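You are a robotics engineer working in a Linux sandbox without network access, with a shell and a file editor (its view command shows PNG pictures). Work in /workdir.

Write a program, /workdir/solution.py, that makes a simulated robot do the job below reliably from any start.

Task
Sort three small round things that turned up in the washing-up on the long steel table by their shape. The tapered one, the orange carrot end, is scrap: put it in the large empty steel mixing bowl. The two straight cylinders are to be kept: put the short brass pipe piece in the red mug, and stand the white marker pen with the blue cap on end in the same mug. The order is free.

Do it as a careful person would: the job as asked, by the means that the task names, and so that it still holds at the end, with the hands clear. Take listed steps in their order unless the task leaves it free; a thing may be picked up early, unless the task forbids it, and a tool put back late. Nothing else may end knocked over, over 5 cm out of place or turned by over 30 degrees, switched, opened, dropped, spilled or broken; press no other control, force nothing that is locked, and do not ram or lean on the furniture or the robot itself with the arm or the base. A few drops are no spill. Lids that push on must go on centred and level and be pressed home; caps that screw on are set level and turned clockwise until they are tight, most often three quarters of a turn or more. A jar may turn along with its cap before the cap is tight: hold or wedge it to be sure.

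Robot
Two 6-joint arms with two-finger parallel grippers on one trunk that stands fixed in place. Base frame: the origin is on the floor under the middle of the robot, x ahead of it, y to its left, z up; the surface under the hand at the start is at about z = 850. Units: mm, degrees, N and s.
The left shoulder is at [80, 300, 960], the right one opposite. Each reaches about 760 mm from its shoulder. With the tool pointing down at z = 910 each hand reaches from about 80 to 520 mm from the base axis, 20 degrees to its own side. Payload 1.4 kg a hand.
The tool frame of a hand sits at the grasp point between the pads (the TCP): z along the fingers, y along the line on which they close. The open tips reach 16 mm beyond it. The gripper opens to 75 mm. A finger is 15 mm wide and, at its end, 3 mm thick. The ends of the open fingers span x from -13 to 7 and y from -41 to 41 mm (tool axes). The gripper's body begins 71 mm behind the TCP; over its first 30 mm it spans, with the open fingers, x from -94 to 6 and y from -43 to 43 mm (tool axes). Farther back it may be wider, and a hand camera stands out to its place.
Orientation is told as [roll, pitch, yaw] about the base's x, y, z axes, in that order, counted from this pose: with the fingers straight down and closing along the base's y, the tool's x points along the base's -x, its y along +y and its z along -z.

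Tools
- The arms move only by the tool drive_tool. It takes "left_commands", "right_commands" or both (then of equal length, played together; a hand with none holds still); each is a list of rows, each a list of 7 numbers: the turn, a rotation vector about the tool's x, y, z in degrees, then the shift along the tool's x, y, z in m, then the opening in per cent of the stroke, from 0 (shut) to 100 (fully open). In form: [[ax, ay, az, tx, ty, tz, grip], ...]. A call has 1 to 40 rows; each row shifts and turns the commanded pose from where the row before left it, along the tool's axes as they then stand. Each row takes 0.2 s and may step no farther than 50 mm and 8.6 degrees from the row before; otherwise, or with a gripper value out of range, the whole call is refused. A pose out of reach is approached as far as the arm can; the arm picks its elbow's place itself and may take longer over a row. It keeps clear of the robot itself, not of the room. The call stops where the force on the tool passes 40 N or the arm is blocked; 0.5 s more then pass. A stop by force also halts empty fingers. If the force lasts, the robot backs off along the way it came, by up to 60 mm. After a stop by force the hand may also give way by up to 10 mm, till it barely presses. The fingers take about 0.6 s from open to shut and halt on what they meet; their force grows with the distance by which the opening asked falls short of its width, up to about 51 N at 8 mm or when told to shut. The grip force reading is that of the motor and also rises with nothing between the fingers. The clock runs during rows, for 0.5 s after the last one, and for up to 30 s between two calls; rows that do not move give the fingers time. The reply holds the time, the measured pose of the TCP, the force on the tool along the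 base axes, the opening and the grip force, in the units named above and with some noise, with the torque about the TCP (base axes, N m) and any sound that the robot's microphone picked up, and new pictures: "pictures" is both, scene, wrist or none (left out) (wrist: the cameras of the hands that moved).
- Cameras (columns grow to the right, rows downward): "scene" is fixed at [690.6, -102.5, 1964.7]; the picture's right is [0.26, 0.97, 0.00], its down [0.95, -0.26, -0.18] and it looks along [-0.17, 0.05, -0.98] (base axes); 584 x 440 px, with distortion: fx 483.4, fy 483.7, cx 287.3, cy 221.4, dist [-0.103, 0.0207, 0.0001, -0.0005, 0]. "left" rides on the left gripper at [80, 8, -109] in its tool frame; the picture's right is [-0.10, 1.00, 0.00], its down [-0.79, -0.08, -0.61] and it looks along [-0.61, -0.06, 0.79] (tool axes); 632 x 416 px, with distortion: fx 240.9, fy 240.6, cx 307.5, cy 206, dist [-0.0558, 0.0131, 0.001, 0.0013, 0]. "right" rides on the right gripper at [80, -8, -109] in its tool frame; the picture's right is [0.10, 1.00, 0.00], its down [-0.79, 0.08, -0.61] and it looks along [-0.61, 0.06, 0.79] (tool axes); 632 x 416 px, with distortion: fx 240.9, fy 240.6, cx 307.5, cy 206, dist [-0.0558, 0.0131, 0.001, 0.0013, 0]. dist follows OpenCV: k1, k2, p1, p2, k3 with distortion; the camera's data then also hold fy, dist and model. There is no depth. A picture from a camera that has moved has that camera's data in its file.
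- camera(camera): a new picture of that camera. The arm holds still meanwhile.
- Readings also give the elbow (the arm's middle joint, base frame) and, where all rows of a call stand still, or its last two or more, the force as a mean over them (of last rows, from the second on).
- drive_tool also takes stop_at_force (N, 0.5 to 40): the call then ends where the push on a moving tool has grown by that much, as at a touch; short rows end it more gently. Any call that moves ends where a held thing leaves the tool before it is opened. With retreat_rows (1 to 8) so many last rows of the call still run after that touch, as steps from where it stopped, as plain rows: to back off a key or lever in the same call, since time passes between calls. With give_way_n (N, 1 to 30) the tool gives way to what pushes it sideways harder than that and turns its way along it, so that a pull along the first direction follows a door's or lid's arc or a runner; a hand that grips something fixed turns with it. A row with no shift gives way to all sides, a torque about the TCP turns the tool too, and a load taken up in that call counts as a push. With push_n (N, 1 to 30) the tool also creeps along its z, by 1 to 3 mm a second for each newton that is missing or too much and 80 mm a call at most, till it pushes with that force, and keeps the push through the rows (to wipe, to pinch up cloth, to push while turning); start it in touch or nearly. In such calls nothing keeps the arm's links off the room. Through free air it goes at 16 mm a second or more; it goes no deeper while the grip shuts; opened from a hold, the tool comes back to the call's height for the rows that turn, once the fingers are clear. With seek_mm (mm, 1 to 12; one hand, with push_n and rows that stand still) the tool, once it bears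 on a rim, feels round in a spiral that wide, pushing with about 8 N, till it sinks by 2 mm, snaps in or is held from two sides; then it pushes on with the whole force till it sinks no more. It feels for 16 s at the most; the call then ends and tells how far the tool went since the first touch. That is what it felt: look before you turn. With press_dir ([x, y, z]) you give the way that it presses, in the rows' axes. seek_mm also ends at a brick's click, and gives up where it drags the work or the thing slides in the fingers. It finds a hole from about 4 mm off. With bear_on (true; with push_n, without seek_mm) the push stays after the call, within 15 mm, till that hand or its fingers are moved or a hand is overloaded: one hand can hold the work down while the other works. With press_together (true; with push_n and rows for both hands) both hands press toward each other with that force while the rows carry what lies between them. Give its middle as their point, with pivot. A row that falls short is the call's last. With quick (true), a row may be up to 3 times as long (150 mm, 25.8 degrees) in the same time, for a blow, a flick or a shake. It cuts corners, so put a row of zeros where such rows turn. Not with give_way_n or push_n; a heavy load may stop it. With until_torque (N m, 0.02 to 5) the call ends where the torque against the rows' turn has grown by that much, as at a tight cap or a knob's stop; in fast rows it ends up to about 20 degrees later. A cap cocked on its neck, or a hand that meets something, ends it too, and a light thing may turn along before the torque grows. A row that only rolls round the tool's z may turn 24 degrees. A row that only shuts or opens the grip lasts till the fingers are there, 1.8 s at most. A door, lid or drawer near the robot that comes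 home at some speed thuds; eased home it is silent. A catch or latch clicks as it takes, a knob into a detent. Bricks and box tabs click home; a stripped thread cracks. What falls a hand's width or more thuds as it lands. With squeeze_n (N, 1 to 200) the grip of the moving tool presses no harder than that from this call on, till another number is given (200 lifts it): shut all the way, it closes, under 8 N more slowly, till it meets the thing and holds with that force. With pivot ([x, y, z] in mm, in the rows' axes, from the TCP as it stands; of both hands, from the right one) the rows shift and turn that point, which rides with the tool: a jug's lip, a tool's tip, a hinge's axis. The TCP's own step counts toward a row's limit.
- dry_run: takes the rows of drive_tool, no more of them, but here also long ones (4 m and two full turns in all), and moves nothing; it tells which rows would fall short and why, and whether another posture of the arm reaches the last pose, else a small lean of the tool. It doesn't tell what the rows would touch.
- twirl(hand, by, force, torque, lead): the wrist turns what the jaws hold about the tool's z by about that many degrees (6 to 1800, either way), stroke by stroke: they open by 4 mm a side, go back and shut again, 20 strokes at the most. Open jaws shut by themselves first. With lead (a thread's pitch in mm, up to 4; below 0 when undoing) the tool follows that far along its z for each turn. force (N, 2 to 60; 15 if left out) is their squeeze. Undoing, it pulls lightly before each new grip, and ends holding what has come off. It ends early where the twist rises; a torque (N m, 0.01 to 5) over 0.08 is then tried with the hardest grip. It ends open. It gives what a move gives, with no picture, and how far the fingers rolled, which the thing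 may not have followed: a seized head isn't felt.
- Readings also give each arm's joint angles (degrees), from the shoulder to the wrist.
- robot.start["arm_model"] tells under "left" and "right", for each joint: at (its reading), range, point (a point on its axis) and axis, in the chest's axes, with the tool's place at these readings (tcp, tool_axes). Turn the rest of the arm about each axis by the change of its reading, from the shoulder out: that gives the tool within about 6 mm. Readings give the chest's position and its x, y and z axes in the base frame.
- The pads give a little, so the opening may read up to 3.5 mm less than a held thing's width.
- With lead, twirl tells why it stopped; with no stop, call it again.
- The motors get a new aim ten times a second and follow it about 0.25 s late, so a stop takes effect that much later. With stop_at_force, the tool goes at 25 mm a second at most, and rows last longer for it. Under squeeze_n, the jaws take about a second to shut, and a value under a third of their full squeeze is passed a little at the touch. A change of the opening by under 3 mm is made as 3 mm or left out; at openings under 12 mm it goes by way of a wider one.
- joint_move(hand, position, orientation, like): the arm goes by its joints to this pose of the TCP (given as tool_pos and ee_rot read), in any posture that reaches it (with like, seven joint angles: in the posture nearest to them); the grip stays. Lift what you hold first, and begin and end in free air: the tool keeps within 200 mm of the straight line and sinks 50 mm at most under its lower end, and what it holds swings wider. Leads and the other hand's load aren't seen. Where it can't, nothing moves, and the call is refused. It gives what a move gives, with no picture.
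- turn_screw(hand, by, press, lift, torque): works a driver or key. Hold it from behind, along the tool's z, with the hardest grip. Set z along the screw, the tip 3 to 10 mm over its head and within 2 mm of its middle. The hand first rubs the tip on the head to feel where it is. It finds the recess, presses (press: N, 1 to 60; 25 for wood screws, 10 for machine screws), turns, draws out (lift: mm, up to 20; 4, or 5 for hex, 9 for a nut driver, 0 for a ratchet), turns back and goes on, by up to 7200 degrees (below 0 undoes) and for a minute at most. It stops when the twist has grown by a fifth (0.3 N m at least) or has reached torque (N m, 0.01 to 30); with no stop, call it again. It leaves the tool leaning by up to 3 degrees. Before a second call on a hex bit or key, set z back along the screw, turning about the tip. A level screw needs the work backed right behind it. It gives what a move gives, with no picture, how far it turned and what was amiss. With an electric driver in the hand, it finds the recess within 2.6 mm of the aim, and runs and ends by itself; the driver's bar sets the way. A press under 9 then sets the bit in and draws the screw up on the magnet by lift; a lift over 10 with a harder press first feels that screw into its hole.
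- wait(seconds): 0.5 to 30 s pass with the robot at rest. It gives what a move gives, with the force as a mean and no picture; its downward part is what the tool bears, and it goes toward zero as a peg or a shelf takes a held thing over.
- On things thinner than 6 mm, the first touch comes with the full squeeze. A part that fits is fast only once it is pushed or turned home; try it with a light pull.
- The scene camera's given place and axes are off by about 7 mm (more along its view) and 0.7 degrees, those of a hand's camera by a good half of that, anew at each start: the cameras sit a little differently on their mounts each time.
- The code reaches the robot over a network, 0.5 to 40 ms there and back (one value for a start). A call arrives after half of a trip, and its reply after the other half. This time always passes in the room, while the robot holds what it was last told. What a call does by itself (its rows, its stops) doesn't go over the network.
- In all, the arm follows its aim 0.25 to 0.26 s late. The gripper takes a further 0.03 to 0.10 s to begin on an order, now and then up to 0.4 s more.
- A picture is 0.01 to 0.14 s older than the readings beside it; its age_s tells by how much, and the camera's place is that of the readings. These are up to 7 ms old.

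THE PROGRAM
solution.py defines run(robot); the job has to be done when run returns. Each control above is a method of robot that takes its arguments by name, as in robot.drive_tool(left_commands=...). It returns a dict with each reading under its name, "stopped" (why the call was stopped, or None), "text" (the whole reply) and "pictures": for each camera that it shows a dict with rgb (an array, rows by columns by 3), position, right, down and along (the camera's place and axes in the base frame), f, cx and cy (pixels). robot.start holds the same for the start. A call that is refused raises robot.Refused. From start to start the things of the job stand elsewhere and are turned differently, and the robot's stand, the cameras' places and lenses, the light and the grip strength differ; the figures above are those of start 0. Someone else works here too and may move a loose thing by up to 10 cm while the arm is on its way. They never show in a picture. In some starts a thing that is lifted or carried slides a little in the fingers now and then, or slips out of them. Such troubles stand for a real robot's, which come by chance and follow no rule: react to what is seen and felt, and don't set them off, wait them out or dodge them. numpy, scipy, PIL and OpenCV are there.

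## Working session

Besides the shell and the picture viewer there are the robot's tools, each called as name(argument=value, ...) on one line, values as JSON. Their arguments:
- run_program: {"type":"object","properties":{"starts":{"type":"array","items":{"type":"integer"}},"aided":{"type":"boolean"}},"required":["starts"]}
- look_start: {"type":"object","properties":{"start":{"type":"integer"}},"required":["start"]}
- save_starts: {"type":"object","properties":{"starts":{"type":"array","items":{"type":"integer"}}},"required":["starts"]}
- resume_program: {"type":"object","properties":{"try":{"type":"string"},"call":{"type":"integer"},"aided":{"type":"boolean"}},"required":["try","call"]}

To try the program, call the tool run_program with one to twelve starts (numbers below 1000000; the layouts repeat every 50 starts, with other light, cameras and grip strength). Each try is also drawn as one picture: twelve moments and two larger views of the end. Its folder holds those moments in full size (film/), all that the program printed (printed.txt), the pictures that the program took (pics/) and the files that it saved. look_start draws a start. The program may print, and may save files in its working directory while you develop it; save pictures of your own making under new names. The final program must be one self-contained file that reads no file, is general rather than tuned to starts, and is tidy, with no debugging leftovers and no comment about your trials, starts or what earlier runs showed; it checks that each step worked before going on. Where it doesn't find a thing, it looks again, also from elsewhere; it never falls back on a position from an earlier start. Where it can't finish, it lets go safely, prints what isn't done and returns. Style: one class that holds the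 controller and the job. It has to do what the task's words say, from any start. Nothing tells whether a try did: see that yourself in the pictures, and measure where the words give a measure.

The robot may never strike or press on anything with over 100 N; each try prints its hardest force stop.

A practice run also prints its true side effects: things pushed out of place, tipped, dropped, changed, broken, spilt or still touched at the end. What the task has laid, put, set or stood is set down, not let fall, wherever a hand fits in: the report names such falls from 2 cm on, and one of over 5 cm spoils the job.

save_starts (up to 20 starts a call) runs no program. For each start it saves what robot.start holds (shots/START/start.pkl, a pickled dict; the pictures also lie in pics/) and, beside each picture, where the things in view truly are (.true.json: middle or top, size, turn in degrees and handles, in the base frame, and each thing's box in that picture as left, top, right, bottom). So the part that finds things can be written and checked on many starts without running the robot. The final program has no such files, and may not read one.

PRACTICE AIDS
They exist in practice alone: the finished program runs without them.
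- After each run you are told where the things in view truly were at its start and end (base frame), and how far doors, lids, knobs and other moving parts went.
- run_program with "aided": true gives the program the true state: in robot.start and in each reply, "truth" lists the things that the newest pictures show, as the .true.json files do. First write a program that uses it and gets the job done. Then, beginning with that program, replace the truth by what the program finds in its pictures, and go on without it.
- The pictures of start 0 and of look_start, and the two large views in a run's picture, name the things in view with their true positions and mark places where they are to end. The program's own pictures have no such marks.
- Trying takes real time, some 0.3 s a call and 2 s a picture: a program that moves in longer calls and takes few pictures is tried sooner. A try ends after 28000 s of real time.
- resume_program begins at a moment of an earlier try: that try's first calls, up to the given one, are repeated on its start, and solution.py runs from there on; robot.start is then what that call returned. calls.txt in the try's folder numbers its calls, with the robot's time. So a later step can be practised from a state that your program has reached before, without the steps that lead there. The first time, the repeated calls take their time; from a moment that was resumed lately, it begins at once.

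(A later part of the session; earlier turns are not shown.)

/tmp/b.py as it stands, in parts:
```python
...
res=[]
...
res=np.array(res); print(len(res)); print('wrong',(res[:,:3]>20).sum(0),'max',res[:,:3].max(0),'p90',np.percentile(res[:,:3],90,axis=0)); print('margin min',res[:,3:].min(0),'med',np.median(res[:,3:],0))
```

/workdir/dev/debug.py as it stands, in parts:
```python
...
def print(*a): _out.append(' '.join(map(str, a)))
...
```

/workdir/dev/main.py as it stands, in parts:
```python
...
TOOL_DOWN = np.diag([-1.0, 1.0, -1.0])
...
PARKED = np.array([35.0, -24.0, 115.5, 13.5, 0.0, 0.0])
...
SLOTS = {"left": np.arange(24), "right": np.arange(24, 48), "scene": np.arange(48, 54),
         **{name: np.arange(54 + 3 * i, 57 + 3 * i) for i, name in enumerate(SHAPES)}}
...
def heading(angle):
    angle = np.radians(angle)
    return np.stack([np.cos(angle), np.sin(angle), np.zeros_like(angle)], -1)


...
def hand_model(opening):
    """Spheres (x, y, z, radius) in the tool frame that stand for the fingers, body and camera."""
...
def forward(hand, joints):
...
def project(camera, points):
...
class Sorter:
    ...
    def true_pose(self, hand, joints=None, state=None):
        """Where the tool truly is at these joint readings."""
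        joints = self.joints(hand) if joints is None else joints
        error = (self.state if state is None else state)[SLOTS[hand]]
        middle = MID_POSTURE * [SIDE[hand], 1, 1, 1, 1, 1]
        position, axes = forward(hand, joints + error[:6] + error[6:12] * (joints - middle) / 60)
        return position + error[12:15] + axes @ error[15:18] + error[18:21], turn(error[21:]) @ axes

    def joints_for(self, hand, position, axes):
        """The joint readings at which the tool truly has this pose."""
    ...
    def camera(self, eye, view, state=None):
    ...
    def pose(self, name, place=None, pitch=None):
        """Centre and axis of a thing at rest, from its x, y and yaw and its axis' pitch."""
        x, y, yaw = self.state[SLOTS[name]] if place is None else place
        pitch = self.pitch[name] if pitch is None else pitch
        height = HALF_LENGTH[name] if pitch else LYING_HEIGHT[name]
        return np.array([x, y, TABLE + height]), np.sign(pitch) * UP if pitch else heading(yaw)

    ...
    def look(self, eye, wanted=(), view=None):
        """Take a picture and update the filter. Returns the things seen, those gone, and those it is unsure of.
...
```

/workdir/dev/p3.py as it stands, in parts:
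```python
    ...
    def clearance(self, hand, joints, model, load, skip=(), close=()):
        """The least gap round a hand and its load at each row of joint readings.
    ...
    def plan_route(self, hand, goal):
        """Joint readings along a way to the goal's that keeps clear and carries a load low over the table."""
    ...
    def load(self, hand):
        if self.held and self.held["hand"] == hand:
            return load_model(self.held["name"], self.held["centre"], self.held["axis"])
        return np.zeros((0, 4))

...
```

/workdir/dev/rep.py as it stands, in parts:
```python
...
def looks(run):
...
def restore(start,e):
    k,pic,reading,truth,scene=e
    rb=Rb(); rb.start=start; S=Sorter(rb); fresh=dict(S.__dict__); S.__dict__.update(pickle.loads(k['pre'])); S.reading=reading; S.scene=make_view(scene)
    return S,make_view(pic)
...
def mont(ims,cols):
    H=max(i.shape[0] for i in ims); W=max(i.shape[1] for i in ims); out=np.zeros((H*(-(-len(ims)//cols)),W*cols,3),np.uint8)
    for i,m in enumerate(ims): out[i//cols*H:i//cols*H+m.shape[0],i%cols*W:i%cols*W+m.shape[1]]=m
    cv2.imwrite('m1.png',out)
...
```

```bash
cd /workdir/runs && grep -v "settle\|route\|mug masses" 027_start35/out.txt | cut -c1-230 | sed -n 1,140p
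```

```text
[0] t=0 look scene gone=[] unsure=[] mug[-5.8 -5.8] (0.1s)
[0] t=0 look scene gone=[] unsure=[] carrot[-5.1 -5.5] mug[-5.9 -5.5] pen[-8.   0.9] pipe[-5.8 -4.7] (0.4s)
[21] t=36 look scene gone=[] unsure=[] carrot[-5.3 -5.2] mug[-6.2 -4.9] pen[-7.7  0.9] pipe[-6.  -4.4] (0.2s)
[21] t=36 look scene gone=[] unsure=[] carrot[-5.4 -5. ] mug[-6.3 -4.6] pen[-7.6  1.1] pipe[-6.1 -4.2] (0.5s)
[22] opening right 35 -> 35.0 f=0.0
[24] opening right 75 -> 74.9 f=0.1
mount right [ 0.4  0.2 -2.6]
[28] t=54 look right gone=[] unsure=[] mug[-4.7  1. ] pen[-5.   5.5] pipe[-4.1  0.9] (0.7s)
[32] opening left 35 -> 35.0 f=0.0
[34] opening left 75 -> 74.9 f=0.1
mount left [ 2.  -0.8 -3. ]
[38] t=84 look left gone=[] unsure=[] carrot[-2.  -2.2] mug[-2.1 -1.4] pen[-1.6  0. ] pipe[-2.  -1.2] (0.9s)
[42] t=96 look scene gone=[] unsure=[] carrot[-2.  -2.4] mug[-2.2 -1.7] pen[-1.3 -0. ] pipe[-2.  -1.4] (0.3s)
[42] t=96 look scene gone=[] unsure=[] carrot[-2.  -2.5] mug[-2.3 -1.8] pen[-1.2 -0. ] pipe[-2.  -1.4] (0.5s)
[42] PLAN (2.2s)
[43] opening left 52 -> 52.1 f=0.1
[43] APPROACH left pipe->mug sc=14.0 p=[499.2  47.  892.8] az=-6 tilt=42 way=[-30.6   3.2  57.2] q=[-34.  30.  93.  18.  18. -21.] op=51.6 yaw=0.0 stroke=None
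[46] t=111 look left gone=[] unsure=[] carrot[-2.1 -1.4] mug[-2.2 -1.6] pen[-0.3 -0.6] pipe[-1.5 -1.5] (0.8s)
[49] t=114 look left gone=[] unsure=[] carrot[-2.1 -0.2] mug[-2.4 -0.8] pipe[-1.6 -1.1] (0.8s)
[52] t=118 look left gone=[] unsure=[] carrot[-2.1 -0.2] mug[-2.5 -0.8] pipe[-1.5 -1.2] (0.9s)
  -> True
[54] opening left 0 -> 21.8 f=42.1
[58] t=126 look left gone=[] unsure=[] carrot[-2.1 -1. ] mug[-2.1 -1.6] | held c=[12.4 -0.4 20.6] ax=[-66.8   0.1 -74.4] op=21.8 err=[-1.5 -2.  -0.8] true=[522.  23. 913.] (0.5s)
[58] APPROACH left mug-> sc=-2.1 p=[590.2  65.2 924.8] az=0 tilt=40 way=[-13.5   0.   68.7] q=[-27.  49.  53.  41.  16. -20.] op=None yaw=0.0 stroke=None
[61] t=134 look left gone=[] unsure=[] carrot[-2.   0.1] mug[-2.1 -0.6] | held c=[12.7 -0.2 19.1] ax=[-66.9  -0.1 -74.3] op=21.8 err=[-3.  -0.5 -0.1] true=[581.  63. 966.] (0.7s)
[64] t=138 look left gone=[] unsure=[] carrot[-1.7 -0.2] mug[-1.8 -0.8] | held c=[12.7 -0.2 19.1] ax=[-66.9  -0.1 -74.3] op=21.8 err=[-3.5 -0.9  0.3] true=[592.  67. 930.] (2.6s)
  -> True
[68] opening left 29 -> 28.8 f=0.1
[76] t=164 look scene gone=[] unsure=[] carrot[-1.7 -0.3] mug[-2.8 -0.9] pen[-0.4 -0.5] (0.2s)
[76] t=164 look scene gone=[] unsure=[] carrot[-1.7 -0.4] mug[-2.9 -1. ] pen[-0.4 -0.5] (0.3s)
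[76] PLAN (4.4s)
[77] opening left 26 -> 25.9 f=0.0
[77] APPROACH left mug-> sc=34.6 p=[583.5 102.7 937.9] az=-12 tilt=36 way=[-26.    5.5  59.3] q=[-21.  45.  56.  44.   5.  -6.] op=26.0 yaw=0.0 stroke=[ 0. 80.  0.]
[81] t=182 look left gone=[] unsure=[] carrot[-2.3 -0.9] mug[-3.  -1.4] (0.6s)
[85] t=187 look left gone=[] unsure=[] carrot[-2.2 -1. ] mug[-2.8 -1.3] (0.6s)
[88] t=190 look left gone=[] unsure=[] carrot[-1.9 -0.9] mug[-2.6 -1.1] (0.6s)
  -> True
[89] opening left 0 -> 6.7 f=47.6
[97] opening left 26 -> 25.7 f=0.0
[105] t=219 look scene gone=[] unsure=[] carrot[-1.8 -0.9] mug[-3.4 -1.9] pen[-0.9 -1. ] (0.2s)
[105] t=219 look scene gone=[] unsure=[] carrot[-1.7 -0.9] mug[-3.2 -1.7] pen[-1.  -1.1] (0.3s)
[105] PLAN (0.3s)
[106] opening right 45 -> 45.1 f=0.1
[106] APPROACH right carrot->bowl sc=0.5 p=[607.5  -8.7 875.5] az=-222 tilt=-32 way=[-39.5   4.7  51.4] q=[ 39.  64.  45.  43. -28. -99.] op=44.574020683499924 yaw=-0.0 stroke=None
[111] t=242 look right gone=[] unsure=[] carrot[-1.5 -0.8] (0.4s)
[116] t=246 look right gone=['carrot'] unsure=[] (0.3s)
[117] t=246 look scene gone=[] unsure=[] mug[-2.9 -1.3] pen[-0.9 -0.9] (0.2s)
Setback: the carrot is not where it was
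[124] t=274 look scene gone=[] unsure=[] carrot[-1.5 -0.8] mug[-2.8 -1.2] pen[-1. -1.] (0.2s)
[124] t=274 look scene gone=[] unsure=[] carrot[-1.5 -1. ] mug[-2.7 -1.1] pen[-1. -1.] (0.3s)
[124] PLAN (0.4s)
[125] opening right 45 -> 45.1 f=0.1
[125] APPROACH right carrot->bowl sc=1.6 p=[607.6  -8.8 875.5] az=-222 tilt=-32 way=[-39.5   4.7  51.4] q=[  39.   64.   44.   43.  -28. -100.] op=44.574020683499924 yaw=-0.0 stroke=None
Setback: no clear way for the right arm
[126] t=276 look scene gone=[] unsure=[] carrot[-1.6 -1.1] mug[-2.6 -1.1] pen[-1. -1.] (0.2s)
[126] t=276 look scene gone=[] unsure=[] carrot[-1.6 -1.2] mug[-2.6 -1. ] pen[-1.  -1.1] (0.3s)
[126] PLAN (0.4s)
[127] opening right 45 -> 45.1 f=0.0
[127] APPROACH right carrot->bowl sc=5.9 p=[607.7  -8.9 876.6] az=-216 tilt=-31 way=[-35.4   6.6  54.1] q=[  39.   69.   31.   55.  -26. -107.] op=44.574020683499924 yaw=-0.0 stroke=None
Setback: no clear way for the right arm
[128] t=279 look scene gone=[] unsure=[] carrot[-1.7 -1.3] mug[-2.5 -1. ] pen[-1.  -1.1] (0.2s)
[128] t=279 look scene gone=[] unsure=[] carrot[-1.7 -1.4] mug[-2.5 -0.9] pen[-1.  -1.1] (0.3s)
[128] PLAN (0.4s)
[129] opening right 45 -> 45.1 f=0.0
[129] APPROACH right carrot->bowl sc=7.4 p=[607.6  -9.3 875.6] az=-228 tilt=-26 way=[-24.7   2.4  60.1] q=[ 38.  70.  28.  55. -24. -94.] op=44.574020683499924 yaw=-0.0 stroke=None
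[134] t=303 look right gone=[] unsure=[] carrot[-1.5 -1.7] (0.4s)
[139] t=309 look right gone=['carrot'] unsure=[] (0.2s)
[140] t=309 look scene gone=[] unsure=[] mug[-2.5 -0.8] pen[-1. -1.] (0.1s)
Setback: the carrot is not where it was
Setback: no clear way for the right arm
Setback: no clear way for the right arm
Setback: no clear way for the right arm
[147] t=335 look scene gone=[] unsure=[] carrot[-1.6 -1.7] mug[-2.5 -0.8] pen[-1. -1.] (0.2s)
[147] t=335 look scene gone=[] unsure=[] carrot[-1.7 -1.8] mug[-2.5 -0.8] pen[-1. -1.] (0.3s)
[147] PLAN (0.4s)
[148] opening right 45 -> 45.1 f=0.0
[148] APPROACH right carrot->bowl sc=18.2 p=[606.9  -9.3 875.8] az=0 tilt=55 way=[-39.    7.8  51.4] q=[ 38.  60.  50.  25. -40.  13.] op=44.574020683499924 yaw=0.0 stroke=None
[152] t=355 look right gone=[] unsure=['mug'] carrot[-1.9 -1.8] (0.7s)
[153] t=355 look scene gone=[] unsure=[] carrot[-1.9 -1.8] mug[-2.6 -0.8] pen[-1.1 -1. ] (0.2s)
[157] t=360 look right gone=[] unsure=['mug'] carrot[-2.1 -2.5] (0.7s)
[158] t=360 look scene gone=[] unsure=[] carrot[-2.1 -2.5] mug[-2.7 -0.9] pen[-1.3 -1.2] (0.1s)
[162] t=364 look right gone=[] unsure=[] carrot[-2.6  0.3] (0.6s)
  -> True
[165] opening right 0 -> 34.1 f=14.3
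[170] t=374 look right gone=[] unsure=['mug'] | held c=[7.3 0.  8.3] ax=[-80.9   0.  -58.8] op=34.1 err=[-1.4 -0.7 -0.4] true=[572.  -2. 918.] (1.4s)
[170] APPROACH right bowl-> sc=22.9 p=[ 554.4 -223.8  885.3] az=42 tilt=24 way=[-19.3 -17.4 122.3] q=[  8.  43.  66.  50.  12. -32.] op=None yaw=0.0 stroke=None
[175] t=398 look right gone=[] unsure=[] mug[-2.7 -0.9] pen[-1.8 -1.5] | held c=[7.3 0.  8.3] ax=[-80.9   0.  -58.8] op=34.1 err=[-1.6 -0.3 -3.2] true=[ 534. -242. 1000.] (1.7s)
[181] t=406 look right gone=[] unsure=[] | held c=[7.3 0.  8.3] ax=[-80.9   0.  -58.8] op=34.1 err=[-1.2  1.4 -3.3] true=[ 545. -234.  926.] (1.5s)
  -> True
[187] opening right 50 -> 49.9 f=0.1
[198] t=440 look scene gone=[] unsure=[] carrot[-1.8  0.2] mug[-2.2 -0.7] pen[-1.3 -1.4] (0.2s)
[198] t=440 look scene gone=[] unsure=[] carrot[-2.2  0.1] mug[-2.2 -0.7] pen[-1.2 -1.4] (0.3s)
[198] PLAN (0.0s)
[199] opening left 26 -> 25.7 f=0.1
[199] APPROACH left mug-> sc=34.6 p=[569.7 111.1 937.9] az=-12 tilt=36 way=[-26.    5.5  59.3] q=[-21.  40.  64.  41.   5.  -6.] op=26.0 yaw=0.0 stroke=[ -1.4 -81.2   0. ]
[203] t=454 look left gone=[] unsure=[] mug[-2.4 -0.9] (0.5s)
[206] t=457 look left gone=[] unsure=[] mug[-2.4 -0.3] (0.5s)
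[209] t=460 look left gone=[] unsure=[] mug[-2.4 -0.4] (0.6s)
  -> True
[210] opening left 0 -> 6.2 f=50.5
[218] opening left 26 -> 26.2 f=0.0
[226] t=491 look scene gone=[] unsure=[] carrot[-2.2  0.1] mug[-3.4 -2.4] pen[-1.2 -1.3] (0.2s)
[226] t=491 look scene gone=[] unsure=[] carrot[-2.3  0.1] mug[-3.3 -2.3] pen[-1.1 -1.2] (0.3s)
[226] PLAN (0.6s)
[227] opening left 42 -> 42.0 f=0.1
[227] APPROACH left pen->mug sc=20.3 p=[518.9 227.2 869.2] az=-51 tilt=12 way=[-5.7  7.1 64.4] q=[-9. 46. 63. 61. -9. 43.] op=42.2 yaw=0.0 stroke=None
[231] t=508 look left gone=[] unsure=[] pen[-1.4 -0.7] (0.6s)
[234] t=511 look left gone=[] unsure=[] pen[-1.2 -1.2] (0.7s)
[237] t=514 look left gone=[] unsure=[] pen[-1.2 -1.3] (0.7s)
  -> True
[238] opening left 0 -> 16.8 f=26.0
[242] t=521 look left gone=[] unsure=[] | held c=[43.5 -0.2  1. ] ax=[ 97.9   0.  -20.5] op=16.8 err=[-1.3  0.3 -0.9] true=[532. 290. 884.] (0.3s)
[243] opening right 75 -> 74.9 f=0.1
[246] t=534 look right gone=[] unsure=[] mug[-3.4 -2. ] | held c=[43.5 -0.2  1. ] ax=[ 97.9   0.  -20.5] op=16.8 err=[-1.   0.8 -1. ] true=[532. 290. 884.] (0.4s)
[246] APPROACH left mug-> sc=12.0 p=[566.7  55.5 966. ] az=-54 tilt=88 way=[ 24.9   2.6 105. ] q=[-15.  31. 112. -51. -39.   3.] op=None yaw=0.0 stroke=None
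[250] t=551 look left gone=[] unsure=[] | held c=[43.6 -0.   0.5] ax=[ 97.8  -0.2 -20.7] op=16.8 err=[ 1.2 -1.3 -1.5] true=[ 590.   60. 1029.] (0.3s)
[251] t=551 look right gone=[] unsure=[] mug[-3.2 -2. ] | held c=[43.6 -0.   0.5] ax=[ 97.8  -0.2 -20.7] op=16.8 err=[ 1.2 -1.3 -1.5] true=[ 590.   60. 1029.] (0.3s)
    SIDE c=[43.1 -0.1 -2.3] ax=[ 97.5  -0.3 -22.3] foot=[ -2.5   3.4 106.9] relerr=[ 2.8  2.9 -0.9] (0.0s)
[257] t=557 look left gone=[] unsure=[] | held c=[44.4  0.4 -2. ] ax=[ 97.5  -0.6 -22.1] op=16.8 err=[-1.  -0.9 -3.2] true=[571.  57. 977.] (0.3s)
[258] t=557 look right gone=[] unsure=[] mug[-2.2 -1.8] | held c=[44.4  0.4 -2. ] ax=[ 97.5  -0.6 -22.1] op=16.8 err=[-1.  -0.9 -3.2] true=[571.  57. 977.] (0.3s)
    SIDE c=[41.9  0.5 -2.8] ax=[ 97.4  -0.6 -22.8] foot=[-22.4  -1.1  55. ] relerr=[ 0.7  1.5 -0.7] (1.9s)
  -> True
[263] t=565 look right gone=[] unsure=[] mug[-0.5 -0.4] | held c=[41.9  0.5 -2.8] ax=[ 97.4  -0.6 -22.8] op=16.8 err=[-1.6  0.1 -0.6] true=[570.  57. 923.] (0.2s)
    SIDE c=[41.5  0.5 -2.5] ax=[ 97.4  -0.6 -22.6] foot=[-23.4  -0.6   1.7] relerr=[-0.9  0.3 -0.2] (0.0s)
[264] opening left 33 -> 32.9 f=0.1
[276] t=598 look scene gone=[] unsure=[] carrot[-2.5  0.3] (0.1s)
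[276] t=598 look scene gone=[] unsure=[] carrot[-2.5  0.3] (0.1s)
```

View /workdir/runs/027_start35/film.png

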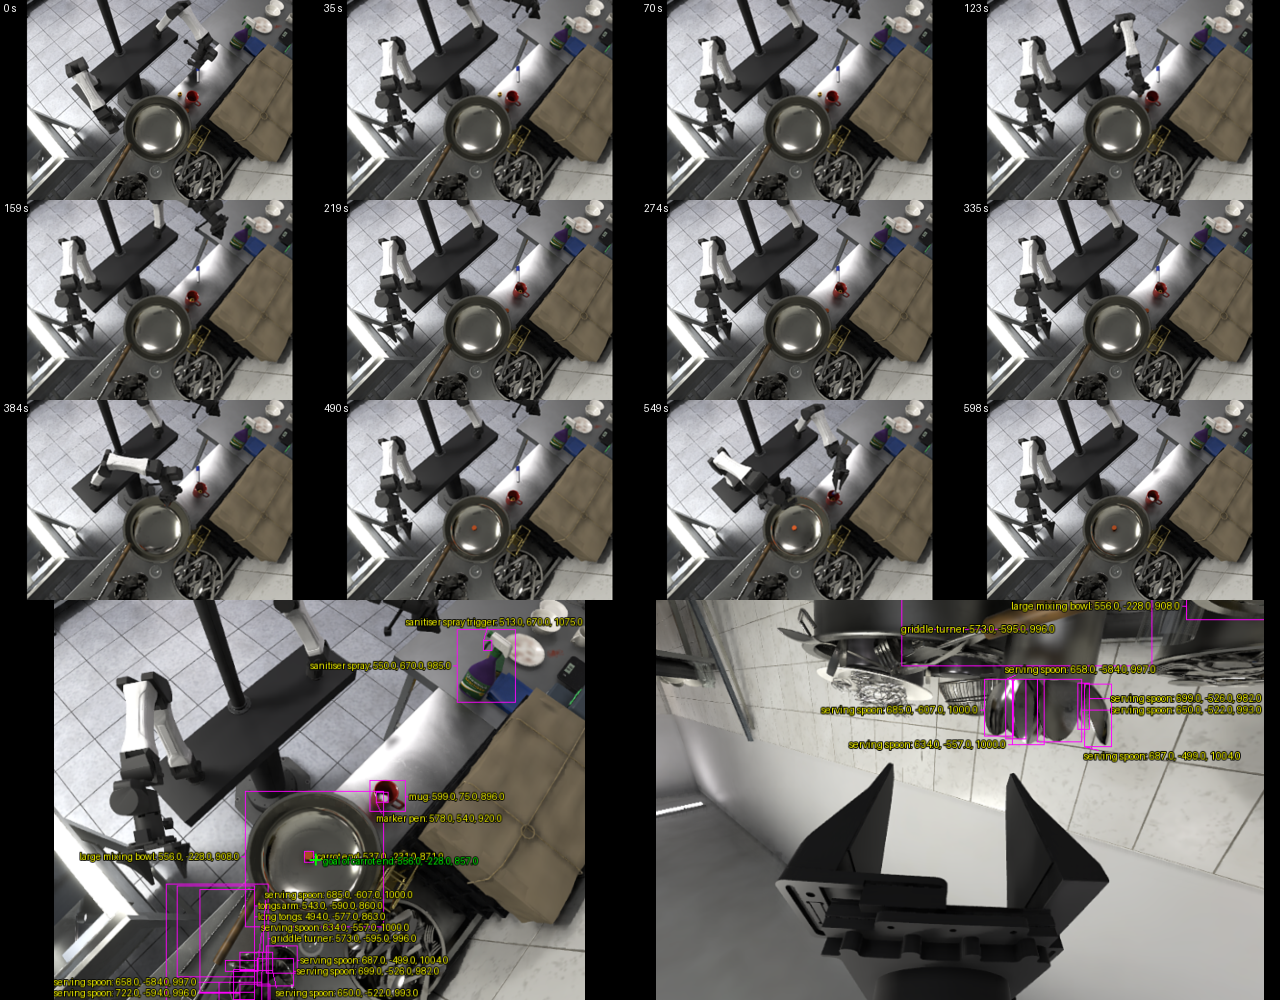

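```bash
cd /workdir/dev && cat rep.py | head -40; python3 rep.py 027_start35 111 116 134 139 2>&1 | tail; grep -n "route right" ../runs/027_start35/out.txt | cut -c1-200; grep -n "APPROACH\|Setback\|route" ../runs/027_start135/out.txt | cut -c1-220 | head -50
```

```text
import pickle,sys,numpy as np
exec(open('main.py').read())
np.set_printoptions(precision=1,suppress=True,linewidth=200)
class Rb: pass
def looks(run):
    L=pickle.load(open(f'../runs/{run}/log.pkl','rb')); n=-1; out={}; scene=None
    for name,k,r in L:
        if name=='look': out[n]=(k,pic.get(k['eye']),reading,truth,scene); continue
        n+=1
        if 'left_tool_pos' in r: reading=r
        if r.get('pictures'):
            pic=r['pictures']; truth={t['name']:t for t in r.get('truth') or []}; scene=pic.get('scene',scene)
    return L[0][2],out
def restore(start,e):
    k,pic,reading,truth,scene=e
    rb=Rb(); rb.start=start; S=Sorter(rb); fresh=dict(S.__dict__); S.__dict__.update(pickle.loads(k['pre'])); S.reading=reading; S.scene=make_view(scene)
    return S,make_view(pic)
def overlay(S,eye,view,sc=3,box=None,extra={}):
    im=cv2.resize(view['rgb'].clip(0,255).astype(np.uint8)[...,::-1],None,fx=sc,fy=sc,interpolation=cv2.INTER_CUBIC); cam=S.camera(eye,view)
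    poses={n:S.pose(n) for n in S.pitch}
    poses.update(extra)
    if S.held and S.held['hand']==eye:
        m=S.mount[eye]; n=S.held['name']
        for col,pts,o in S.unhidden(eye,view,m,n,outline(m,n,S.held['centre'],S.held['axis'])):
            for u in project(m,pts): cv2.circle(im,tuple(((u+.5)*sc).astype(int)),1,(0,0,255),-1)
    for n,p in poses.items():
        for col,pts,o in S.unhidden(eye,view,cam,n,outline(cam,n,*p)):
            for u in project(cam,pts): cv2.circle(im,tuple(((u+.5)*sc).astype(int)),1,(0,255,0),-1)
    if box is not None: x,y,w,h=[int(v*sc) for v in box]; im=im[max(y,0):max(y,0)+h,max(x,0):max(x,0)+w]
    return im
def mont(ims,cols):
    H=max(i.shape[0] for i in ims); W=max(i.shape[1] for i in ims); out=np.zeros((H*(-(-len(ims)//cols)),W*cols,3),np.uint8)
    for i,m in enumerate(ims): out[i//cols*H:i//cols*H+m.shape[0],i%cols*W:i%cols*W+m.shape[1]]=m
    cv2.imwrite('m1.png',out)
if __name__=='__main__':
    ims=[]; cache_={}
    for a in sys.argv[1:]:
        if '_' in a: run=a; start,E=looks(run); continue
        S,view=restore(start,E[int(a)]); k=E[int(a)][0]; r=S.look(k['eye'],k['wanted'],view); print(a,r,S.held and {x:S.held.get(x) for x in('centre','axis','support')})
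        if k['eye']=='scene':
111 ({'carrot'}, set(), set()) None
116 (set(), {'carrot'}, set()) None
134 ({'carrot'}, set(), set()) None
139 (set(), {'carrot'}, set()) None
5:    route right n=26 clear=[141. 136. 130. 121. 112. 105.  99.  93.  89.  83.  73.  65.  57.] (0.2s)
12:    route right n=60 clear=[ 48.  33.  40.  68.  61.  57.  86. 131. 106.  76.] (0.5s)
14:    route right n=61 clear=[ 54. 107. 140. 123.  77.  42.  32.  56.  60.  47.  50.] (0.4s)
64:    route right n=85 clear=[ 57.  30.  46. 101. 104. 113. 158. 198. 193. 102.  27.] (0.4s)
70:    route right n=107 clear=[ 12.  37.  43.  78. 133.  78.  77.  51.  51.  53.  54.] (0.4s)
91:    route right n=89 clear=[ 59.  39.  34.  45.  70.  66.  65.  92. 126. 129.  54.   4.] (0.4s)
99:    route right n=94 clear=[  7.  45.  57. 116. 120.  62.  57.  65.  42.  31.  50.] (0.4s)
106:    route right n=72 clear=[60. 46. 69. 58. 99. 94. 75. 47. 32. 24.  7.] (0.4s)
117:    route right n=97 clear=[16. 33. 52. 38. 43. 71. 66. 61. 78. 70. 51.] (0.5s)
122:    route right n=68 clear=[44. 65. 60. 63. 54. 35. 29. 57. 94. 93. 70. 62.] (0.5s)
153:    route right n=47 clear=[52. 44. 38. 34. 33. 36. 36. 36. 42. 42. 64. 70.] (0.3s)
169:    route right n=56 clear=[79. 81. 66. 68. 58. 39. 50. 71. 87. 90. 72. 56.] (0.4s)
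4:    route left n=26 clear=[146. 150. 138. 120. 103.  87.  72.  65.  62.  68.  75.  70.  58.] (0.3s)
5:    route right n=26 clear=[140. 134. 128. 119. 110. 102.  95.  89.  84.  79.  70.  61.  54.] (0.2s)
12:    route right n=59 clear=[ 47.  42.  47.  63.  62.  36.  33.  62.  94. 116. 125.  95.] (0.4s)
14:    route right n=60 clear=[ 56.  96. 135. 128.  81.  37.  36.  63.  53.  45.] (0.5s)
18:    route left n=44 clear=[ 63.  55.  56.  89. 124. 159. 182. 168. 153. 134. 128.] (0.4s)
20:    route left n=45 clear=[124. 135. 148. 169. 185. 179. 139. 102.  70.  54.  77.  56.] (0.4s)
26:[43] APPROACH left pipe->mug sc=14.0 p=[498.5  41.9 892.8] az=-6 tilt=42 way=[-30.6   3.2  57.2] q=[-34.  30.  93.  18.  19. -21.] op=51.6 yaw=0.0 stroke=None
27:    route left n=40 clear=[ 59.  54.  80. 122. 160. 161. 139. 102.  65.  51.] (0.3s)
30:Setback: the mug has moved
31:    route left n=40 clear=[ 51.  44.  52.  67. 100. 142. 146. 106.  69.  72.] (0.3s)
37:[54] APPROACH left pipe->mug sc=18.7 p=[499.7  42.6 893.4] az=-12 tilt=30 way=[-21.9   4.6  61. ] q=[-32.  38.  76.  37.   9. -17.] op=51.6 yaw=0.0 stroke=None
38:    route left n=44 clear=[ 60.  61.  59.  83. 115. 151. 129.  84.  52.  33.  43.] (0.4s)
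46:[70] APPROACH left mug-> sc=-3.0 p=[578.1 162.  919.7] az=18 tilt=32 way=[-10.4  -3.4  69.1] q=[-17.  45.  57.  50.  17. -30.] op=None yaw=0.0 stroke=None
47:    route left n=21 clear=[53. 50. 43. 37. 34. 35. 41. 47. 53. 33. 25.] (0.3s)
53:    route left n=57 clear=[ 35.  49.  73.  95. 112. 133. 119.  93.  71.  54.  54.  66.] (0.4s)
59:[91] APPROACH right carrot->bowl sc=7.4 p=[606.3 -10.1 876. ] az=0 tilt=49 way=[-48.3  12.   41.8] q=[ 36.  67.  34.  40. -36.  15.] op=44.574020683499924 yaw=0.0 stroke=None
60:Setback: no clear way for the right arm
66:[93] APPROACH right carrot->bowl sc=7.3 p=[606.4 -10.2 876. ] az=0 tilt=49 way=[-48.3  12.   41.8] q=[ 36.  67.  34.  40. -36.  15.] op=44.574020683499924 yaw=0.0 stroke=None
67:    route right n=100 clear=[64. 64. 44. 87. 65. 74. 92. 63. 61. 47.] (0.4s)
76:[115] APPROACH right bowl-> sc=18.2 p=[ 590.  -264.5  881.3] az=-48 tilt=48 way=[  0.   0. 125.] q=[ 13.  42.  76.  32. -41.  49.] op=None yaw=0.0 stroke=None
77:    route right n=28 clear=[26. 34. 46. 69. 46. 34. 33. 43. 38. 43. 52. 62. 62. 62.] (0.3s)
82:    route right n=71 clear=[62. 61. 47. 48. 36. 35. 44. 51. 31. 39. 62.] (0.4s)
88:[142] APPROACH left pen->mug sc=20.5 p=[458.8 291.2 868.6] az=-250 tilt=-12 way=[-3.1  8.5 64.4] q=[ 11.  28.  98.  51. -12. -99.] op=66.2 yaw=0.0 stroke=None
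89:    route left n=52 clear=[63. 80. 65. 59. 60. 60. 70. 91. 79. 62. 54.] (0.4s)
98:    route right n=43 clear=[ 49.  40.  36.  42.  38.  38.  53.  79. 105. 122. 141.] (0.2s)
100:[162] APPROACH left mug-> sc=17.7 p=[554.3 142.4 968.3] az=0 tilt=76 way=[ 12.5  21.7 105. ] q=[-24.  17. 121. -33.  22.  -5.] op=None yaw=0.0 stroke=None
101:    route left n=66 clear=[30. 52. 66. 54. 46. 42. 47. 66. 48. 35. 30.] (0.7s)
112:    route left n=36 clear=[ 27.  33.  37.  56.  84. 118. 154. 137. 107.  78.  57.  62.] (0.3s)
113:    route right n=44 clear=[133. 131. 102.  89.  59.  46.  45.  62.  65.  59.  56.] (0.3s)
```

View /workdir/dev/m1.png

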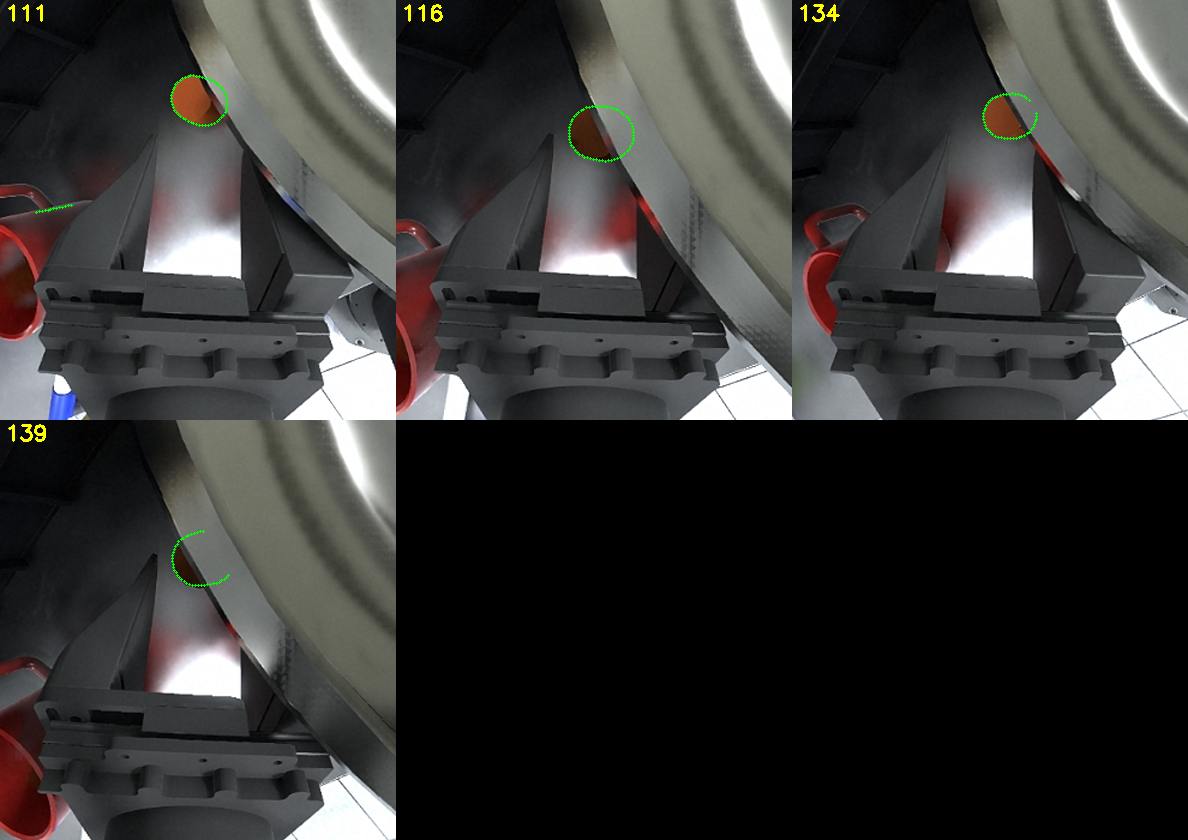

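```bash
cd /workdir/dev && cat > /tmp/bw.py <<'EOF'
exec(open('rep.py').read().split("if __name__")[0])
import glob
for run in sorted(os.path.basename(p) for p in glob.glob('../runs/027_*')+glob.glob('../runs/024_*')) if (os:=__import__('os')) else 0:
    start,E=looks(run); o=[]
    for n,e in E.items():
        if e[0]['eye']=='scene' and 'large mixing bowl' in e[3] and n>40:
            st=pickle.loads(e[0]['pre']); t=e[3]['large mixing bowl']
            T={'mug':e[3].get('mug')}
            m=np.array(T['mug']['centre'][:2])-17*heading(float(T['mug']['yaw']))[:2] if T['mug'] else np.nan
            o.append(np.r_[st['bowl']-t['centre'][:2], st['state'][SLOTS['mug'][:2]]-m])
    print(run,np.median(o,0),t.get('size'))
EOF
PYTHONPATH=.:$PYTHONPATH python3 /tmp/bw.py
```

```text
024_start62 [6.  0.  4.3 4.8] [370.0, 370.0, 116.0]
024_start63 [-3.5  3.  -3.5  3.5] [370.0, 370.0, 116.0]
024_start64 [ 0.  -1.   1.2 -0.7] [370.0, 370.0, 116.0]
024_start65 [ 1.5  1.   1.1 -0.2] [370.0, 370.0, 116.0]
024_start67 [ 0.  -3.   1.4 -2.5] [370.0, 370.0, 116.0]
024_start68 [ 2.  -1.   2.5 -1.8] [370.0, 370.0, 116.0]
024_start69 [8.  5.  5.2 3.7] [370.0, 370.0, 116.0]
024_start71 [ 3.5 -1.   3.1  1.3] [370.0, 370.0, 116.0]
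024_start72 [ 5.  -5.   1.4 -3.1] [370.0, 370.0, 116.0]
024_start73 [ 2.  -2.   1.9 -2. ] [370.0, 370.0, 116.0]
024_start74 [ 6.5 -3.   3.3  0.2] [370.0, 370.0, 116.0]
024_start75 [ 0.   0.  -0.3 -1.6] [370.0, 370.0, 116.0]
027_start135 [ 1.  -4.  -3.7 -5. ] [370.0, 370.0, 116.0]
027_start35 [-3.   0.  -2.6 -1. ] [370.0, 370.0, 116.0]
027_start85 [ 5.  -6.   4.5 -5.1] [370.0, 370.0, 116.0]
```

```bash
cd /workdir/dev && cat > /tmp/bw2.py <<'EOF'
exec(open('rep.py').read().split("if __name__")[0])
start,E=looks('027_start35'); ims=[]
for n in (111,116,134,139,152,157):
    S,view=restore(start,E[n]); k=E[n][0]; S.look(k['eye'],k['wanted'],view); cam=S.camera('right',view)
    im=cv2.resize(view['rgb'].clip(0,255).astype(np.uint8)[...,::-1],None,fx=1.0,fy=1.0)
    tb=E[n][3].get('large mixing bowl'); tc=E[n][3].get('carrot end')
    print(n,cam['position'],np.linalg.norm(cam['position'][:2]-S.bowl),S.bowl,tb and tb['centre'],tc and tc['centre'],S.pose('carrot')[0])
    for (r,z),col in (((185,966),(0,255,0)),((185,958),(0,0,255)),((171,960),(255,0,0))):
        P=np.r_[S.bowl,z]+r*heading(np.arange(0,360,.7)); P=P[(P-cam['position'])@cam['axes'][:,2]>15]
        for u in project(cam,P): cv2.circle(im,tuple((u+.5).astype(int)),0,col,-1)
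    ims.append(im)
mont(ims,2)
EOF
PYTHONPATH=.:$PYTHONPATH python3 /tmp/bw2.py
```

```text
111 [ 542.1  -48.2 1054.1] 177.19690114749412 [ 554. -225.] [558.0, -225.0, 908.0] [611.0, -8.0, 867.0] [609.5  -8.8 867. ]
116 [ 568.1  -51.8 1026.8] 173.72664501163257 [ 554. -225.] [558.0, -225.0, 908.0] [611.0, -8.0, 867.0] [609.5  -8.8 867. ]
134 [ 565.1  -59.1 1064.1] 166.22719799972336 [ 555. -225.] [558.0, -225.0, 908.0] [611.0, -8.0, 867.0] [609.5  -9.7 867. ]
139 [ 579.9  -60.8 1027. ] 166.08654247827653 [ 555. -225.] [558.0, -225.0, 908.0] [611.0, -8.0, 867.0] [609.5  -9.7 867. ]
152 [430.8  -6.5 932.5] 250.73103857161547 [ 552. -226.] [555.0, -226.0, 908.0] [611.0, -8.0, 867.0] [609.1  -9.8 867. ]
157 [451.8 -10.5 900.5] 237.69559649345328 [ 552. -226.] [556.0, -227.0, 908.0] [611.0, -8.0, 867.0] [608.9 -10.5 867. ]
```

View /workdir/dev/m1.png

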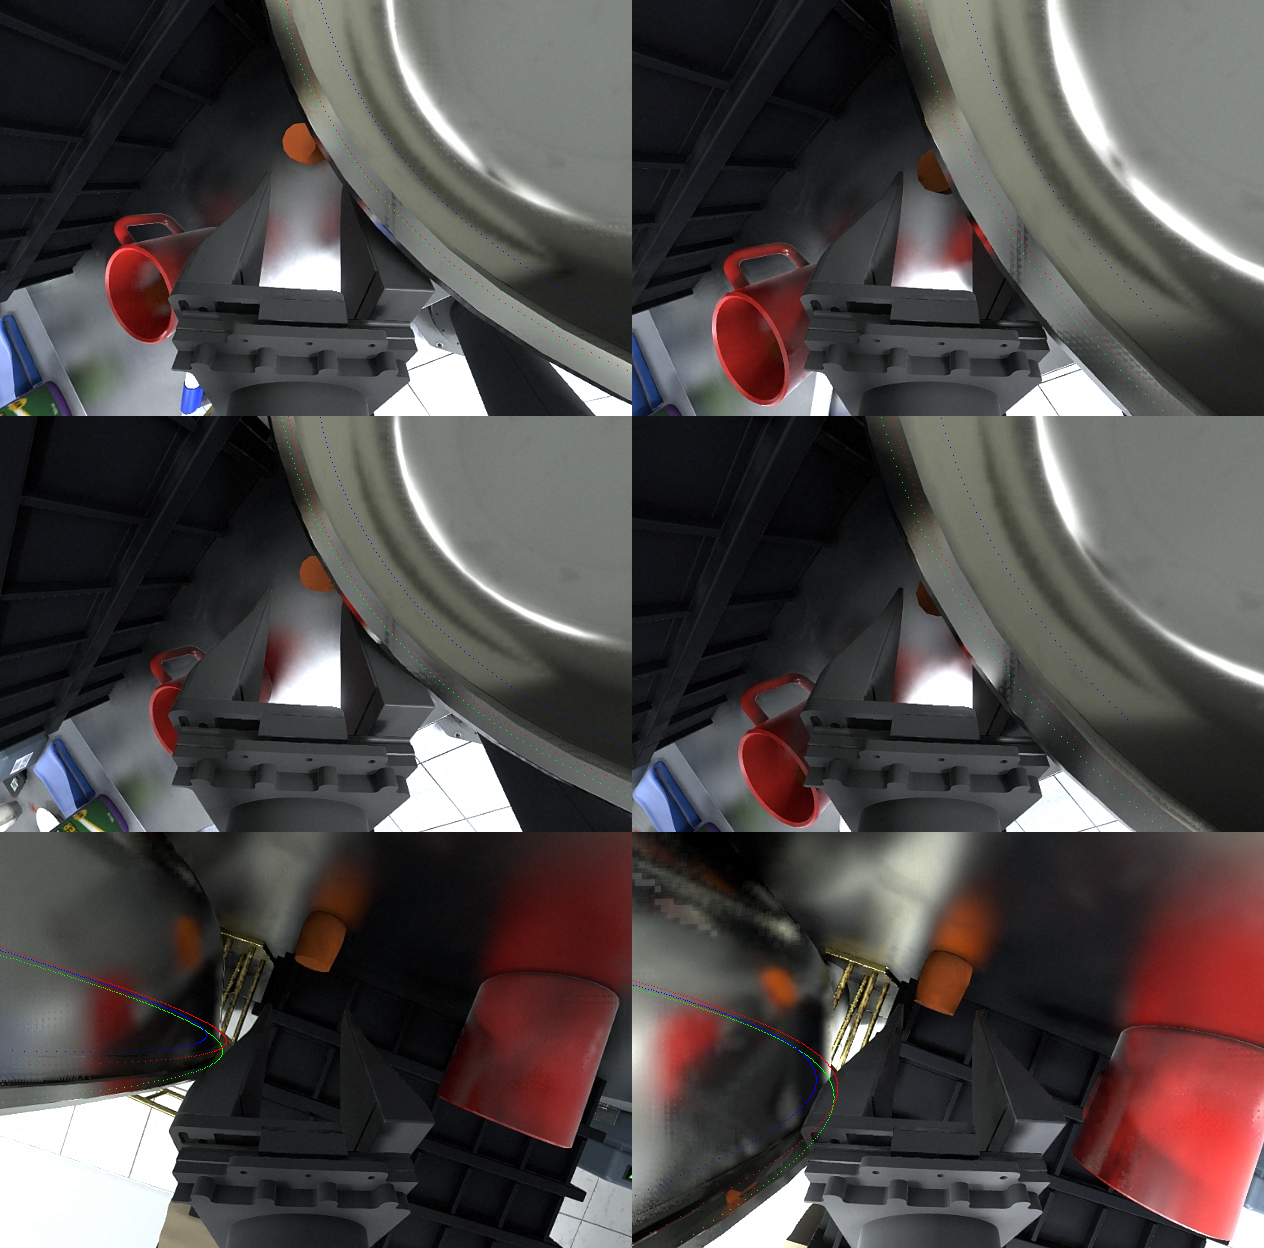

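```bash
cd /workdir/dev && cat tall.py; cat > /tmp/rt.py <<'EOF'
exec(open('rep.py').read().split("if __name__")[0])
import time
start,E=looks('027_start35')
S,view=restore(start,E[126])
def go(hand,q):
    S.reading=dict(S.reading); p,a=forward(hand,q); S.reading[hand+'_tool_pos']=p; S.reading[hand+'_ee_rot']=Rotation.from_matrix(a@TOOL_DOWN).as_euler('xyz',degrees=True)
park=PARKED*[-1,1,1,1,1,1]
for q,way in (([39,64,44,43,-28,-100],[-39.5,4.7,51.4]),([39,69,31,55,-26,-107],[-35.4,6.6,54.1]),([38,70,28,55,-24,-94],[-24.7,2.4,60.1]),([38,60,50,25,-40,13],[-39,7.8,51.4])):
    p,a=S.true_pose('right',np.array(q,float)); g=S.joints_for('right',p+way,a); res=[]
    for A,B in ((park,g),(g,park)):
        go('right',A); ok=0; L=[]; t0=time.time()
        for i in range(10):
            if hasattr(S,'way_back'): S.way_back={}
            try: r=S.plan_route('right',B); ok+=1; L.append(len(r))
            except RuntimeError: pass
        res.append((ok,np.mean(L).round() if L else 0,round((time.time()-t0)/10,1)))
    print(q,S.clearance('right',g,hand_model(45),S.load('right')).round(1),res,flush=True)
EOF
PYTHONPATH=.:$PYTHONPATH python3 /tmp/rt.py
```

```text
import sys,glob,os
part=int(sys.argv[1]); prefixes=sys.argv[2].split(','); src=sys.argv[3] if len(sys.argv)>3 else 'main.py'
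os.environ['OMP_NUM_THREADS']='1'
exec(open('rep.py').read().split("if __name__")[0].replace("'main.py'",repr(src)))
N={'carrot':'carrot end','pipe':'brass nipple','mug':'mug','pen':'marker pen'}
runs=[f.split('/')[2] for f in sorted(glob.glob('../runs/*/log.pkl')) if f.split('/')[2][:3] in prefixes][part::2]
for run in runs:
    start,E=looks(run); n=0
    for a,e in E.items():
        k,T=e[0],e[3]
        if e[1] is None: continue
        S,view=restore(start,e); S.held=None if S.held is None else dict(S.held); S.measure_hold=lambda *x:None
        tr={m:np.array(T[v]['centre'],float)-(17*heading(float(T[v]['yaw'])) if m=='mug' else 0) for m,v in N.items() if v in T}
        pre={m:np.linalg.norm((S.pose(m)[0]-tr[m])[:2]) for m in S.pitch if m in tr}
        seen,gone,_=S.look(k['eye'],k['wanted'],view); n+=1
        for m in seen:
            if m in tr and np.linalg.norm((S.pose(m)[0]-tr[m])[:2])>22: print(run,a,k['eye'],'WRONG',m,(S.pose(m)[0]-tr[m]),'pre',pre.get(m),flush=True)
        for m in k['wanted']:
            if m in tr and m not in seen and (pre.get(m,99)>22 or m in gone): print(run,a,k['eye'],'GONE' if m in gone else 'MISS',m,'pre',np.round(pre.get(m,-1)),tr[m],flush=True)
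    print(run,'looks',n,flush=True)
[39, 64, 44, 43, -28, -100] 8.1 [(8, np.float64(95.0), 0.4), (8, np.float64(94.0), 0.5)]
[39, 69, 31, 55, -26, -107] 11.5 [(6, np.float64(92.0), 0.4), (9, np.float64(96.0), 0.4)]
[38, 70, 28, 55, -24, -94] 3.8 [(9, np.float64(98.0), 0.4), (7, np.float64(98.0), 0.4)]
[38, 60, 50, 25, -40, 13] 11.2 [(10, np.float64(82.0), 0.5), (10, np.float64(92.0), 0.4)]
```

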